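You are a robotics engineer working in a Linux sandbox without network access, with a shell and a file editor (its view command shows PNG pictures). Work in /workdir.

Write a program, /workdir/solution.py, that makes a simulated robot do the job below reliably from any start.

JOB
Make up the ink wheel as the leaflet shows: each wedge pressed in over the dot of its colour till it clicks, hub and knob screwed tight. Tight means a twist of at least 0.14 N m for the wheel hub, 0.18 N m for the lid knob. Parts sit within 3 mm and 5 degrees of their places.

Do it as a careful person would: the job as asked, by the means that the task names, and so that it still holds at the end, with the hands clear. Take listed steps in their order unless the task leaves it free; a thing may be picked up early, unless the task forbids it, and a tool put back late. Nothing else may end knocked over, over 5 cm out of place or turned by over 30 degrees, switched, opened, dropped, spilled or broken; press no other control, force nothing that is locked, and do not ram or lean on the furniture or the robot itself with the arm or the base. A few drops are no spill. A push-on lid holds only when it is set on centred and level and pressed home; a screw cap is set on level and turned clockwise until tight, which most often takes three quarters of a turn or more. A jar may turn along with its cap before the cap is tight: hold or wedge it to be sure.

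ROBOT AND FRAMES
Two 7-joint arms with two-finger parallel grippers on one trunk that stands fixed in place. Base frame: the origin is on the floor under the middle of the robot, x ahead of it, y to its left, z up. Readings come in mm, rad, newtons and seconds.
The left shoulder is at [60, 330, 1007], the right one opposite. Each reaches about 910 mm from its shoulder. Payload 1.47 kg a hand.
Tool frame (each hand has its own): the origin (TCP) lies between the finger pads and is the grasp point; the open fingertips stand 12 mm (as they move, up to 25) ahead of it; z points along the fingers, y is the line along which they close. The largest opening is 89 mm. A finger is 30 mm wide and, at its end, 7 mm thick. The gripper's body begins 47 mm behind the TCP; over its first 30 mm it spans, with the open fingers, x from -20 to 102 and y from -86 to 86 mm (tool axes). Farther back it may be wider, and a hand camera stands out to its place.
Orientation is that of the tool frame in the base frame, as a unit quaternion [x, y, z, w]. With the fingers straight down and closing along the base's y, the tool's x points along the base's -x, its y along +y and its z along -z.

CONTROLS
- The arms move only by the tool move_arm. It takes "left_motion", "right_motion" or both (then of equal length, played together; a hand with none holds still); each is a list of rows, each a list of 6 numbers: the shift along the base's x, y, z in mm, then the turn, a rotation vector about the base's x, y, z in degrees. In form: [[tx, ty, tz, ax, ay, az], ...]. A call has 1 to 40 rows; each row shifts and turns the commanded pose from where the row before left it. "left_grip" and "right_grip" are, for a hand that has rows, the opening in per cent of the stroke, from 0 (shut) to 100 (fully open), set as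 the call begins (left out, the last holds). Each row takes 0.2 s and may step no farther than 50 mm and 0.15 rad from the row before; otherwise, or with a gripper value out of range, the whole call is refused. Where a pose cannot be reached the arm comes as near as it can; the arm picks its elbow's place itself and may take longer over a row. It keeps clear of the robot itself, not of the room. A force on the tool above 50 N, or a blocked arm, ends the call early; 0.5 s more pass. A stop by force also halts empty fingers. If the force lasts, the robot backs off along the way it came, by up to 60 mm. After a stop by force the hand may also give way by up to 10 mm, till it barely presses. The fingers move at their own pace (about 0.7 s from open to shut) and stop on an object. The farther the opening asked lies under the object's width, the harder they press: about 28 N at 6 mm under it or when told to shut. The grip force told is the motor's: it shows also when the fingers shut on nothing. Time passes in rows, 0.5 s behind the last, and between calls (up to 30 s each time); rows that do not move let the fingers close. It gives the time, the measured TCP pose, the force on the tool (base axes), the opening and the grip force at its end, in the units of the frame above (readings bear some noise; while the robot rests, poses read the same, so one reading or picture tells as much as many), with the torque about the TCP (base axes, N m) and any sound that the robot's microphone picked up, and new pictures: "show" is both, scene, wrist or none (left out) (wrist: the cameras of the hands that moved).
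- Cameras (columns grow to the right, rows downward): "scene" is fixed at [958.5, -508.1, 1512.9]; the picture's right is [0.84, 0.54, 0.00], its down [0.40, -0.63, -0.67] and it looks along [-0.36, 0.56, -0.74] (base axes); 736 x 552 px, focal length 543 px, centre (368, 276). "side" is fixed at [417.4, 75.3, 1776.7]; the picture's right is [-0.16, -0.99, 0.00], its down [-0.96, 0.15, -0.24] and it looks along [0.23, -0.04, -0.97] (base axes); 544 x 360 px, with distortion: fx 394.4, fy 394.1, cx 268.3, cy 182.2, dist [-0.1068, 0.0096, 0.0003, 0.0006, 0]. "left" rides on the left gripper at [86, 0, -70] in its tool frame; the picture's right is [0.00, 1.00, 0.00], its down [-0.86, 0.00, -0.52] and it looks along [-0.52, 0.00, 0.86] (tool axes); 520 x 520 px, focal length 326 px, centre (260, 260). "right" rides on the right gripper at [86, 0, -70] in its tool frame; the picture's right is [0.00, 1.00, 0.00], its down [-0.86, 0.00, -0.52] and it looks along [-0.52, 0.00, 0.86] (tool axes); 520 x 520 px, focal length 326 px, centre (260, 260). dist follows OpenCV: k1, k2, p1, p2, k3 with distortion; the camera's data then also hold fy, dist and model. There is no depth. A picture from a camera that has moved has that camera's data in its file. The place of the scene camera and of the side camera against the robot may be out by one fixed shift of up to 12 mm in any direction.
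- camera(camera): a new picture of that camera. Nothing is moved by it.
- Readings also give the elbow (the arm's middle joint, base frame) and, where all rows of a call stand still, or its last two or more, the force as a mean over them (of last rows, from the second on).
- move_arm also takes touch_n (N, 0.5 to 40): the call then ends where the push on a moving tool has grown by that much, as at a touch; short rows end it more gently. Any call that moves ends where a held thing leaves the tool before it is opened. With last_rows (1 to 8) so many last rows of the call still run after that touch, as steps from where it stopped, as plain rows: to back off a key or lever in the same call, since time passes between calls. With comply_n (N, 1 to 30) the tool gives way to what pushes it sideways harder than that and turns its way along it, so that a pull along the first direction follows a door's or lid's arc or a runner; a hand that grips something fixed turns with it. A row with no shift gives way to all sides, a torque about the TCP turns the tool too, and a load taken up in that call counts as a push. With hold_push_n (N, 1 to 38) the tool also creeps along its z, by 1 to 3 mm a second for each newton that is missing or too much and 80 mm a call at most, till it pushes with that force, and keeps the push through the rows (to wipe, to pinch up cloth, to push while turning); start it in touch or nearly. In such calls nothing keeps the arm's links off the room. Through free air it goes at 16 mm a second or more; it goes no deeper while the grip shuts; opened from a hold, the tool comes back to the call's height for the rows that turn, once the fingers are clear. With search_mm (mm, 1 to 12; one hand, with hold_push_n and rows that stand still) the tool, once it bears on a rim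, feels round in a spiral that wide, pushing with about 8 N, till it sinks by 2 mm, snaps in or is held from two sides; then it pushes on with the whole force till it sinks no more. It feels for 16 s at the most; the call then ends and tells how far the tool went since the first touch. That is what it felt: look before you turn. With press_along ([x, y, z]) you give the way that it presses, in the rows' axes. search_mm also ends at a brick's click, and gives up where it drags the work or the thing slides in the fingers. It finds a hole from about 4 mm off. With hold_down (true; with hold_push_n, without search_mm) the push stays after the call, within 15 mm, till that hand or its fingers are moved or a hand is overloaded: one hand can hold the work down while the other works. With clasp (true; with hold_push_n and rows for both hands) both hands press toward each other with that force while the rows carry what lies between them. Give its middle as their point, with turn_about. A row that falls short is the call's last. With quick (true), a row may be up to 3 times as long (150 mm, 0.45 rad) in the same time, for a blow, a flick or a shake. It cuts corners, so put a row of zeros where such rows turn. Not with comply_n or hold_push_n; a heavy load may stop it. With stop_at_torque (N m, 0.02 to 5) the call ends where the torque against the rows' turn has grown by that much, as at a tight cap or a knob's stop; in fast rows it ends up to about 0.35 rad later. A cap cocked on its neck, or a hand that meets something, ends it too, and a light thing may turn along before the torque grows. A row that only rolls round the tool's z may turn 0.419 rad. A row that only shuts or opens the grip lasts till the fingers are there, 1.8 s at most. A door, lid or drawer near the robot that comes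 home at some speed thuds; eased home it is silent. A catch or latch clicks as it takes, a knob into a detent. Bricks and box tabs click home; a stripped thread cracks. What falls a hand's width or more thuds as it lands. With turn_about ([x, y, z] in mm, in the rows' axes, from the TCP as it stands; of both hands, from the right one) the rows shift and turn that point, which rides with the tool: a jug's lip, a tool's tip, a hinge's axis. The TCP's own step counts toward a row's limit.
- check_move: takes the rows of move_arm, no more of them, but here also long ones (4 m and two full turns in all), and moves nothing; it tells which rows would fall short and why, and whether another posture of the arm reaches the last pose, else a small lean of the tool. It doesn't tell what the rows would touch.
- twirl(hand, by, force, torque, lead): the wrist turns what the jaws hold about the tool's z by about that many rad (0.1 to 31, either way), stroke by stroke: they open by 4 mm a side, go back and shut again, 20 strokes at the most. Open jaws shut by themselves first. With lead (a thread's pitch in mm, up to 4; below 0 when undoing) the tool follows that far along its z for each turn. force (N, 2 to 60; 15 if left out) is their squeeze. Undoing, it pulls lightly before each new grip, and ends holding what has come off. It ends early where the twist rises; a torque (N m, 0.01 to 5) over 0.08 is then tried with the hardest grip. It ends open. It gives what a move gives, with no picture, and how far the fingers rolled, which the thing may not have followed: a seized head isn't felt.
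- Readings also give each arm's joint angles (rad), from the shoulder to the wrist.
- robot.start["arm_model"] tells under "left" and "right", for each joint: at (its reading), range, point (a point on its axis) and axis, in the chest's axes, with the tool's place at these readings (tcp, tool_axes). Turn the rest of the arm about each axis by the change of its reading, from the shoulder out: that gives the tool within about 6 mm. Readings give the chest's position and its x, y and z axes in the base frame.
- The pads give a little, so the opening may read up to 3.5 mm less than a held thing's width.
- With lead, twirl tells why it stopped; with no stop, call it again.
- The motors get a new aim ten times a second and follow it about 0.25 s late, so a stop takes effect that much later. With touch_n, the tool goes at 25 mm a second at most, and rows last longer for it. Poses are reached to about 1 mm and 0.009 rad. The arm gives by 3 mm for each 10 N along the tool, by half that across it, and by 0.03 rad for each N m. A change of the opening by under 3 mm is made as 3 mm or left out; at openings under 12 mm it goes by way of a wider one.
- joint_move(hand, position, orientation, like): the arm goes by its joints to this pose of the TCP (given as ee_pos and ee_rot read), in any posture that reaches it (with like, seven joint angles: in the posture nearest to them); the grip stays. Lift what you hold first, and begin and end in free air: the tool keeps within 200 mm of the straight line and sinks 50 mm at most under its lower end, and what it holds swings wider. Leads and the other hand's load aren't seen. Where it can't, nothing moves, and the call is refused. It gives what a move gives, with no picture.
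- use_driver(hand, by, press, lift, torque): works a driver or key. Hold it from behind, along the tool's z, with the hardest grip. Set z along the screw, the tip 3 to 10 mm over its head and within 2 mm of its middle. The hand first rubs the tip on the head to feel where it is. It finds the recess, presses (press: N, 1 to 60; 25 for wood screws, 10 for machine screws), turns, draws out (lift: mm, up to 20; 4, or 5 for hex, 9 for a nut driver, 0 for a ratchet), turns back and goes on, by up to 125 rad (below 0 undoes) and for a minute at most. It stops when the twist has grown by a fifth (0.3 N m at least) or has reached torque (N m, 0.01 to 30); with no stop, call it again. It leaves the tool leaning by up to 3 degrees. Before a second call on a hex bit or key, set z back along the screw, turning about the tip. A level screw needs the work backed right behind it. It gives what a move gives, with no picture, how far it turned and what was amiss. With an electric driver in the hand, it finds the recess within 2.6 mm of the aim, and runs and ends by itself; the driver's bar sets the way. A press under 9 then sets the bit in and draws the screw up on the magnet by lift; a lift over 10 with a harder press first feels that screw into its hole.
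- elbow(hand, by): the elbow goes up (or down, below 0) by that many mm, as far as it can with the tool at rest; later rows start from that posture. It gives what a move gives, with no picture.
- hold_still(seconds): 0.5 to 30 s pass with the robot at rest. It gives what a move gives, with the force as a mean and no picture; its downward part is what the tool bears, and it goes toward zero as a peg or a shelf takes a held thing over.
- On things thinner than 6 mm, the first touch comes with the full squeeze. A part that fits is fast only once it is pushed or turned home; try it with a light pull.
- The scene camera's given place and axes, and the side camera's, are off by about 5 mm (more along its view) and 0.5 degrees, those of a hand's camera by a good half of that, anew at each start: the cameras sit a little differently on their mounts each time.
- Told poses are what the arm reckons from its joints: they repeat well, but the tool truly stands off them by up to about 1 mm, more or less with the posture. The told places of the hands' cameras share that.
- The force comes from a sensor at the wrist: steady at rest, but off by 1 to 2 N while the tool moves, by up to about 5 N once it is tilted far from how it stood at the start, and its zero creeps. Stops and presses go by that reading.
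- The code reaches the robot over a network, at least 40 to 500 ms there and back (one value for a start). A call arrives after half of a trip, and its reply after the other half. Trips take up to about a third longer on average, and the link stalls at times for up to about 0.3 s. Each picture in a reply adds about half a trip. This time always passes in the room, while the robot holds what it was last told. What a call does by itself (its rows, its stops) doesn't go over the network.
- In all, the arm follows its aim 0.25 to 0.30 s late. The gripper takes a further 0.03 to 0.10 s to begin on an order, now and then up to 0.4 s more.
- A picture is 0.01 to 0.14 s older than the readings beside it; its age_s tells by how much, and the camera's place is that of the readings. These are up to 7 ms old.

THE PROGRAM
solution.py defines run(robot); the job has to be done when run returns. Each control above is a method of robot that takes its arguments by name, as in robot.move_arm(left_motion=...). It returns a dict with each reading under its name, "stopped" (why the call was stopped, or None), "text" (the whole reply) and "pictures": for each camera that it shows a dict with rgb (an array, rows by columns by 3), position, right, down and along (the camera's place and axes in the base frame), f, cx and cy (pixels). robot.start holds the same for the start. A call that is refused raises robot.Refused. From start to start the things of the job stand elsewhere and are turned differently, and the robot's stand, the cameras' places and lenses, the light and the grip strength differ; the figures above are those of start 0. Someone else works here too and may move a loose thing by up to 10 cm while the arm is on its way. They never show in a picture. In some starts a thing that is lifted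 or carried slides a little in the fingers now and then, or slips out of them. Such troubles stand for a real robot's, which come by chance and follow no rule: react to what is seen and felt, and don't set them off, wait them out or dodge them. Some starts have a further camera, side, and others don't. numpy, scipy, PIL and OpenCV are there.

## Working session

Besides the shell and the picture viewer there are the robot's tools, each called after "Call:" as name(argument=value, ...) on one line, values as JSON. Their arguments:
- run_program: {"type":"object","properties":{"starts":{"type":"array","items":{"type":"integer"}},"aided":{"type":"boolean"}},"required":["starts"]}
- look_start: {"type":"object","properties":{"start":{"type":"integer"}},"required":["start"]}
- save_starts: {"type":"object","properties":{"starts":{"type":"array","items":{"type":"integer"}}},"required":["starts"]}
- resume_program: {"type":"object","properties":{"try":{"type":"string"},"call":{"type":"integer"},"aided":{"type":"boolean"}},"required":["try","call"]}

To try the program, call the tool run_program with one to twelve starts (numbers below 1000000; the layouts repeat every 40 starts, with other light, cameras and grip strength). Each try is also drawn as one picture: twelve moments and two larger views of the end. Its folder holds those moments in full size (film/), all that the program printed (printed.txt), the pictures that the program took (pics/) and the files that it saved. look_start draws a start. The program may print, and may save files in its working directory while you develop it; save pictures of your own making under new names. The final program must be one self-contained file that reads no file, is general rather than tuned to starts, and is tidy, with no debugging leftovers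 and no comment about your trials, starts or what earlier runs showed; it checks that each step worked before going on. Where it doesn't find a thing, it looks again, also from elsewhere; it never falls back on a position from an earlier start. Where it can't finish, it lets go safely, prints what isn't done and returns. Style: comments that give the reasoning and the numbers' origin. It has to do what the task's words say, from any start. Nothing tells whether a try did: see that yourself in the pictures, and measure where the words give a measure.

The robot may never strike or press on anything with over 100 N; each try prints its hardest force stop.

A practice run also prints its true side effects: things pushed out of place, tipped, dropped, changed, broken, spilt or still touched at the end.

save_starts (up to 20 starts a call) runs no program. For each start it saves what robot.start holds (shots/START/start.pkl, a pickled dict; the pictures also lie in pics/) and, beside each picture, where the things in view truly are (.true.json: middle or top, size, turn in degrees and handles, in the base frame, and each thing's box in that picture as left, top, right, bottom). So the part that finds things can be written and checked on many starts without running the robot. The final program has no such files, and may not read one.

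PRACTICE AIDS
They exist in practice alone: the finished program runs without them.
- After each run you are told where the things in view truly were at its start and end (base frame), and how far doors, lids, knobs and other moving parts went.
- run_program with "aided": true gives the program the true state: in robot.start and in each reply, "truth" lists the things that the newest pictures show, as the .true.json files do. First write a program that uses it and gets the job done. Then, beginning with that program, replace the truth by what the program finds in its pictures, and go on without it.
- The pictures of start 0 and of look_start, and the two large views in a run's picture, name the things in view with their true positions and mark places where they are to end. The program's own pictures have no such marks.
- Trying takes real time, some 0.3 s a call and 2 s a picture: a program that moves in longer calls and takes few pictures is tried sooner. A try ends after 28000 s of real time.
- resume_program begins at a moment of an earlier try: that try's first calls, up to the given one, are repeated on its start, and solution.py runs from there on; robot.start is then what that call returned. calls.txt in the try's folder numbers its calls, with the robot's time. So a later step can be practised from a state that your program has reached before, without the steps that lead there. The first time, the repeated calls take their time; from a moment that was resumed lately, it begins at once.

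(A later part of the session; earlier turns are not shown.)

```bash
cd /workdir && sed -n 1330,1621p solution.py
```

```text
        things = sum((other.shape.at(other.pose) for other in self.loose_parts() if other is not part),
                     self.wheel().at(self.holder))
        lid = self.parts["lid"]
        if lid is not part and lid.pose is not None:
            things += LID_PLATE.at(lid.pose)

        def cost(grip):
            """In degrees of the hand's lean. Under 762 the fingers may meet a tray's rim."""
            tool, tilt = part.pose @ grip.tool, np.degrees(part.righting(grip).magnitude())
            lowest = carry(tool, hand_points(grip.width + 12))[:, 2].min()
            return (180 - tilt_of(tool) + grip.flaw - 10 * min(0, self.ease_of(hand, tool)) + 60 * self.failures(tool)
                    + 0.3 * tilt + 3 * max(0, tilt - 42) + 3 * max(0, 762 - lowest))

        for grip in sorted(part.grips(part.pose), key=cost):
            tool = part.pose @ grip.tool
            points = carry(tool @ frame([0, 0, 1]), np.r_[hand_points(grip.width), hand_points(grip.width + 14)])
            blocked = things.hides(points, carry(tool, [0, 0, -5000])).any()
            if points[:, 2].min() > part.span(part.pose)[0] and not blocked:
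                self.pinch(part, grip)
                return self.put_down(part)
        raise Setback("there is no room for the fingers")

    def take(self, part):
        """Pick up a part that has been found, so that it can go to its seat."""
        hand = self.hand_for(part)
        for _ in range(5):
            if part.round:
                # Each try comes from another side, in case a neighbour is in the way. The lid's plate
                # keeps neighbours off: where a pinch on the lid fails, it rests on something and is moved.
                side = 0 if part is self.parts["lid"] else self.tries % 4
                yaw = hand.yaw_at(part.place, 90 + 45 * side)
                part.pose = part.pose @ frame(yaw=yaw - 90 - bearing(part.pose[:, 0]))
                grips = [part.working_grip(90)]
            else:
                grips = [part.working_grip(side) for side in (90, -90)]
                ends = part.pose, self.seat(part) @ LEAD_IN
                grips.sort(key=lambda grip: -min(self.ease_of(hand, pose @ grip.tool) for pose in ends))
            tool = part.pose @ grips[0].tool
            if self.lies_flat(part.pose) and self.ease_of(hand, tool) >= 0 and not self.failures(tool):
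                part.home = part.place
                return self.pinch(part, grips[0])
            tumbled = tilt_of(part.pose) > 45
            self.rearrange(part)
            self.find(part, tumbled)
        raise Setback("it would not lie flat")

    def check_hold(self, view, part):
        """A part that has slid in the fingers has to be gripped anew."""
        expected = view.tool @ self.hand_for(part).load
        pose, _ = fit([view], part.shape, expected, {1: 6})
        slid = (np.linalg.inv(expected) @ pose)[1, 3]
        # A wedge that has sunk in the fingers still goes in, and that is its shortest way down.
        if abs(slid) > (2.2 if part.round else 5):
            raise Setback("it has slid in the fingers")

    def hover(self, part, seat):
        """Bring the held part over its seat on the holder; gives the tool's pose for that seat."""
        hand = self.hand_for(part)
        for _ in range(3):
            before = self.holder[:3, 3]
            self.carry_to(part, seat())
            view = hand.look()
            self.check_hold(view, part)
            self.track_holder(view, part.shape.at(view.tool @ hand.load))
            if apart(before, self.holder[:3, 3]) < 8:
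                break
        tool = seat() @ np.linalg.inv(hand.load)
        if self.ease_of(hand, tool) < -SPARE / 2:
            raise Setback("its place is out of reach")
        return tool

    # The wedges

    def set_wedge(self, part):
        self.find(part, self.tries > 0)
        off = np.linalg.inv(self.seat(part)) @ part.pose
        at_pocket = np.hypot(*off[:2, 3]) < 9 and abs(bearing(off[:, 0])) < 15 and tilt_of(off) < 20
        # One that rests on the edge of its pocket is coaxed twice before it is taken out again.
        if not at_pocket or self.proud(part) > MISSED:
            if at_pocket and self.tries % 3:
                self.coax(part)
            else:
                self.take(part)
                self.slide_in(part)
        self.press_wedge(part)
        self.fitted.append(part)

    def slide_in(self, part):
        """Lay the held wedge on the rim, 5 mm out from its seat, and push it in with the outer finger.

        The pocket has 0.45 mm of play, but out there the dividers leave 2 mm more and guide it in.
        """
        hand = self.left
        tool = self.hover(part, lambda: self.seat(part) @ LEAD_IN)
        # The inner finger is wider than the wedge's narrow end, so it has to stay over the neighbours.
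        place = above(tool[:3, 3], SEATED_TOP + tip_length(part.width) + 2)
        early = hand.home_in(place, 7, yaw_and_lean(tool)[0], force=2)
        if early:
            hand.move(hand.aim + [0, 0, 1.5])
        part.pose = self.seat(part)
        hand.release(part.width + 10)
        if early and hand.touch(place[2], 2):
            hand.move(hand.aim + [0, 0, 1.5])
        # It is 5 mm up to the wedge, 3 by which its top tips away, and 4.5 off the rim. Then 3.5 mm
        # more for the arm's errors, rising so that the finger passes over a wedge that has dropped in.
        outward = self.seat(part)[:3, 0]
        hand.move(hand.aim - 12.5 * outward, pace=2)
        hand.move(hand.aim - 3.5 * outward + [0, 0, 2], pace=2)
        hand.move(hand.aim + 6 * outward + [0, 0, 2], pace=3)
        hand.move(hand.aim + [0, 0, 12], pace=6)

    def feel(self, hand, place, yaw):
        """How far above a place the shut fingertips meet something; they stay in touch."""
        tool = place + [0, 0, tip_length(0)]
        if apart(hand.aim, tool) > 45:
            self.travel(hand, tool + [0, 0, 15], yaw, gap=0)
        hand.move(above(hand.aim, tool[2] + 15), pace=6)
        hand.move(tool + [0, 0, 15], yaw, gap=0)
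        hand.touch(tool[2] - 4, 2)
        return hand.place[2] - tool[2]

    def across(self, hand, place, direction):
        """The yaw that lays the fingers' broad side across a direction."""
        return min((direction + side for side in (90, -90)), key=lambda yaw: abs(hand.roll(place, yaw) - 180))

    def proud(self, part):
        """How far a wedge stands over the height of one that is pressed home."""
        hand, top = self.left, carry(self.seat(part), [4, 0, WEDGE_TOP])
        return self.feel(hand, top, hand.yaw if apart(hand.aim, top) < 45 else hand.yaw_at(top, 180))

    def coax(self, part):
        """Feel which side of a wedge rests high, and push that side toward the pocket's middle."""
        hand, corners = self.left, carry(self.seat(part), np.c_[trapezium(), np.full(4, WEDGE_TOP)])
        sides = []
        for a, b in zip(corners, np.roll(corners, -1, 0)):
            edge, outward = (a + b) / 2, bearing(b - a) - 90
            yaw = self.across(hand, edge, outward)
            sides.append((self.feel(hand, edge + 2 * heading(outward), yaw), outward, yaw, edge))
        # The fingers are broad enough to reach a high end from both flanks, so opposite sides are compared.
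        _, outward, yaw, edge = sides[int(np.argmax([sides[k][0] - sides[k - 2][0] for k in range(4)]))]
        # The shut fingers are 14 mm thick. They pass just over a wedge that has dropped in,
        # and go 5 mm past the edge, since the high side's top leans inward by that much.
        self.feel(hand, edge + [0, 0, 6.5] + 16 * heading(outward), yaw)
        hand.move(hand.aim - 14 * heading(outward), pace=2)

    def press_wedge(self, part):
        """Press a wedge home with the shut fingers; it clicks at between 12 and 22 N."""
        hand = self.left
        before = self.proud(part)
        if not -2.5 < before < MISSED:
            raise Setback("it did not drop into its pocket")
        clicked = hand.press(22) or hand.press(12)
        # To the touch it sinks by 1.1 mm as it clicks.
        clicked = clicked or before - self.proud(part) > 0.7
        hand.move(hand.aim + [0, 0, 18], pace=4)
        if not clicked:
            raise Setback("it did not click")

    # Hub, lid and knob

    def put_on(self, part):
        """Lower a part over the wheel's pin. If it lands on the pin's top, it is tried a little aside."""
        hand = self.right
        self.find(part, self.tries > 0)
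        self.take(part)

        def on_top():
            return frame(self.holder[:3, 3] + [0, 0, part.perch], hand.yaw_at(self.holder[:3, 3], 30) - 90)

        tool = self.hover(part, on_top)
        yaw, place = yaw_and_lean(tool)[0], tool[:3, 3]
        for radius, angle in [(0, 0)] + [(0.9, 60 * k) for k in range(6)] + [(1.8, 36 * k) for k in range(10)]:
            hand.home_in(place + radius * heading(angle) + [0, 0, 3], 6, yaw)
            hand.touch(place[2] - part.perch + part.seat - 3, 3)
            foot = part.perch + hand.place[2] - place[2]
            # Hub and knob stop on their threads, 4 mm over their seats.
            if abs(foot - part.seat - 4 * bool(part.torque)) < 2.5:
                self.let_go(part)
                self.fitted.append(part)
                return
        raise Setback("it did not go over the pin")

    def regrip(self, part, roll):
        """Open, turn the wrist back and grip anew; gives the torque sensor's zero."""
        hand = self.right
        axis = above(hand.place, TABLE + part.seat + part.screw_tip + tip_length(part.width))
        hand.grip(part.width + 9)
        hand.resync()
        hand.move(axis + [0, 0, 12])
        if hand.home_in(axis, 5, hand.yaw_at(axis, roll)):
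            raise Setback("the fingers landed on something")
        zero = hand.read("torque")[2]
        hand.grip(0)
        if abs(hand.gap - part.width) > 3:
            raise Setback("the fingers did not close on it")
        # The arm gives outward under each push and takes the wheel along: draw it back.
        hand.move(above(self.holder[:3, 3], axis[2]))
        return zero

    def screw_on(self, part):
        """Run the part down in long strokes, then tighten it slowly.

        The hand's push holds the wheel down: it turns along only at 0.02 N m for each newton.
        From 14 N on the fingers begin to slide down the knob.
        """
        hand = self.right
        self.view_holder(hand)
        over = above(self.holder[:3, 3], self.cruise())
        self.travel(hand, over, hand.yaw_at(over, 30), gap=part.width + 9)
        pushes, snug, twists = [11, 12, 13, 13, 14, 12, 13, 11], False, [0] * 6
        for _ in range(18):
            # The fingers hold best on the facets that they have settled on, so they go back by quarter turns.
            zero = self.regrip(part, 120 + (hand.roll(hand.aim, hand.yaw) - 120) % 90 if snug else 30)
            if snug:
                # Single readings scatter by 0.03 N m, so the twist that counts is the least of the six highest.
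                twists = sorted(twists + hand.tighten(pushes[0], zero))[-6:]
                snug = twists[-1] > 0.1
                pushes = pushes[snug:]
            else:
                snug = hand.spin()
            if twists[0] >= part.torque + 0.07 or not pushes:
                break
        hand.grip(part.width + 9)
        hand.resync()
        hand.move(hand.aim + [0, 0, 30], pace=6)
        if twists[0] < part.torque + 0.03:
            raise Setback("it did not get tight")
        height = self.feel(hand, self.holder[:3, 3] + [0, 0, part.seat + part.top], hand.yaw)
        hand.move(hand.aim + [0, 0, 15], pace=6)
        if abs(height) > 2.2:
            raise Setback("it is not down on its seat")

    # The whole job

    def recover(self):
        """After a setback: put down what is still held, and get the fingers open and clear."""
        for hand in (self.left, self.right):
            part = hand.held
            if part is not None:
                part.pose = frame(above(carry(hand.pose @ hand.load, part.middle), TRAY))
                hand.release(hand.width - 10)
                if hand.gap > hand.width - 6:
                    hand.held = part
                    self.put_down(part)
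            if hand.gap < OPEN - 6:
                hand.grip(hand.gap + 6)
            if hand.aim[2] < self.cruise():
                hand.move(above(hand.aim, self.cruise()), pace=10)

    def steps(self):
        hub, lid, knob = (self.parts[name] for name in ("hub", "lid", "knob"))
        return ([("press in", self.set_wedge, self.parts[name]) for name in LEAFLET]
                + [("put on", self.put_on, hub), ("tighten", self.screw_on, hub), ("put on", self.put_on, lid),
                   ("put on", self.put_on, knob), ("tighten", self.screw_on, knob)])

    def perform(self, step, part):
        """Try a step until its checks pass. A drop costs up to three tries, so twenty allow for several."""
        self.misgrips = []
        for self.tries in range(20):
            try:
                self.recover()
                if not self.loose_parts() and not self.fitted:
                    self.take_stock()
                self.ready_holder(part)
                return step(part)
            except Setback as setback:
                print(f"{part.name}: {setback}")
        raise Stuck(f"no luck with the {part.name}")

    def withdraw(self):
        """Leave the hands empty and well clear of the table."""
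        for _ in range(3):
            try:
                self.recover()
                for hand in (self.left, self.right):
                    self.park(hand)
                return
            except (Setback, self.robot.Refused) as setback:
                print(f"withdrawing: {setback}")


def run(robot):
    job = Job(robot)
    steps = job.steps()
    try:
        while steps:
            job.perform(*steps[0][1:])
            steps.pop(0)
        print("The ink wheel is made up.")
    except (Stuck, robot.Refused) as reason:
        print(f"Stopped: {reason}. Not done: " + ", ".join(f"{verb} the {part.name}" for verb, _, part in steps))
    job.withdraw()
```

```bash
cd /workdir && cat runs/042_*/printed.txt | sed 's/^[a-z ]*: //' | sort | uniq -c; echo; grep -l "slipped out" runs/042_*/printed.txt | wc -l; grep -nE "open\(|pickle|truth|imwrite|np\.save|np\.load|import os|start [0-9]+|trial" solution.py; echo "grep done"; grep -il "crack" runs/042_*/calls.txt; echo "crack check done"; head -c 600 runs/042_start401/calls.txt
```

```text
     12 The ink wheel is made up.
      1 it did not click
      2 it has slid in the fingers
      7 it slipped out of the fingers
      1 the fingers did not close on it
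      4 the fingers landed on something

5
498:    """Whether a wedge that seems to stand about level at this pose is in truth upside down.
grep done
crack check done
1 1.0 s move_arm
2 6.7 s move_arm
3 8.3 s move_arm
4 14.4 s move_arm
5 15.6 s move_arm
6 21.4 s move_arm
7 23.6 s move_arm
8 26.6 s move_arm
9 28.7 s move_arm
10 34.6 s move_arm
11 35.8 s move_arm
12 42.1 s move_arm
13 43.3 s move_arm
14 48.2 s move_arm
15 49.4 s move_arm
16 51.6 s move_arm
17 52.9 s move_arm
18 58.7 s move_arm
19 61.1 s move_arm
20 62.3 s move_arm
21 66.8 s move_arm
22 68.4 s move_arm
23 71.8 s move_arm
24 73.4 s joint_move
25 76.4 s joint_move
26 81.5 s move_arm
27 83.1 s move_arm
28 84.4 s move_arm
29 89.5 s move_arm
30 90.7 s move_arm
31 93.2 s move_arm
32 94.4 s move_arm
```

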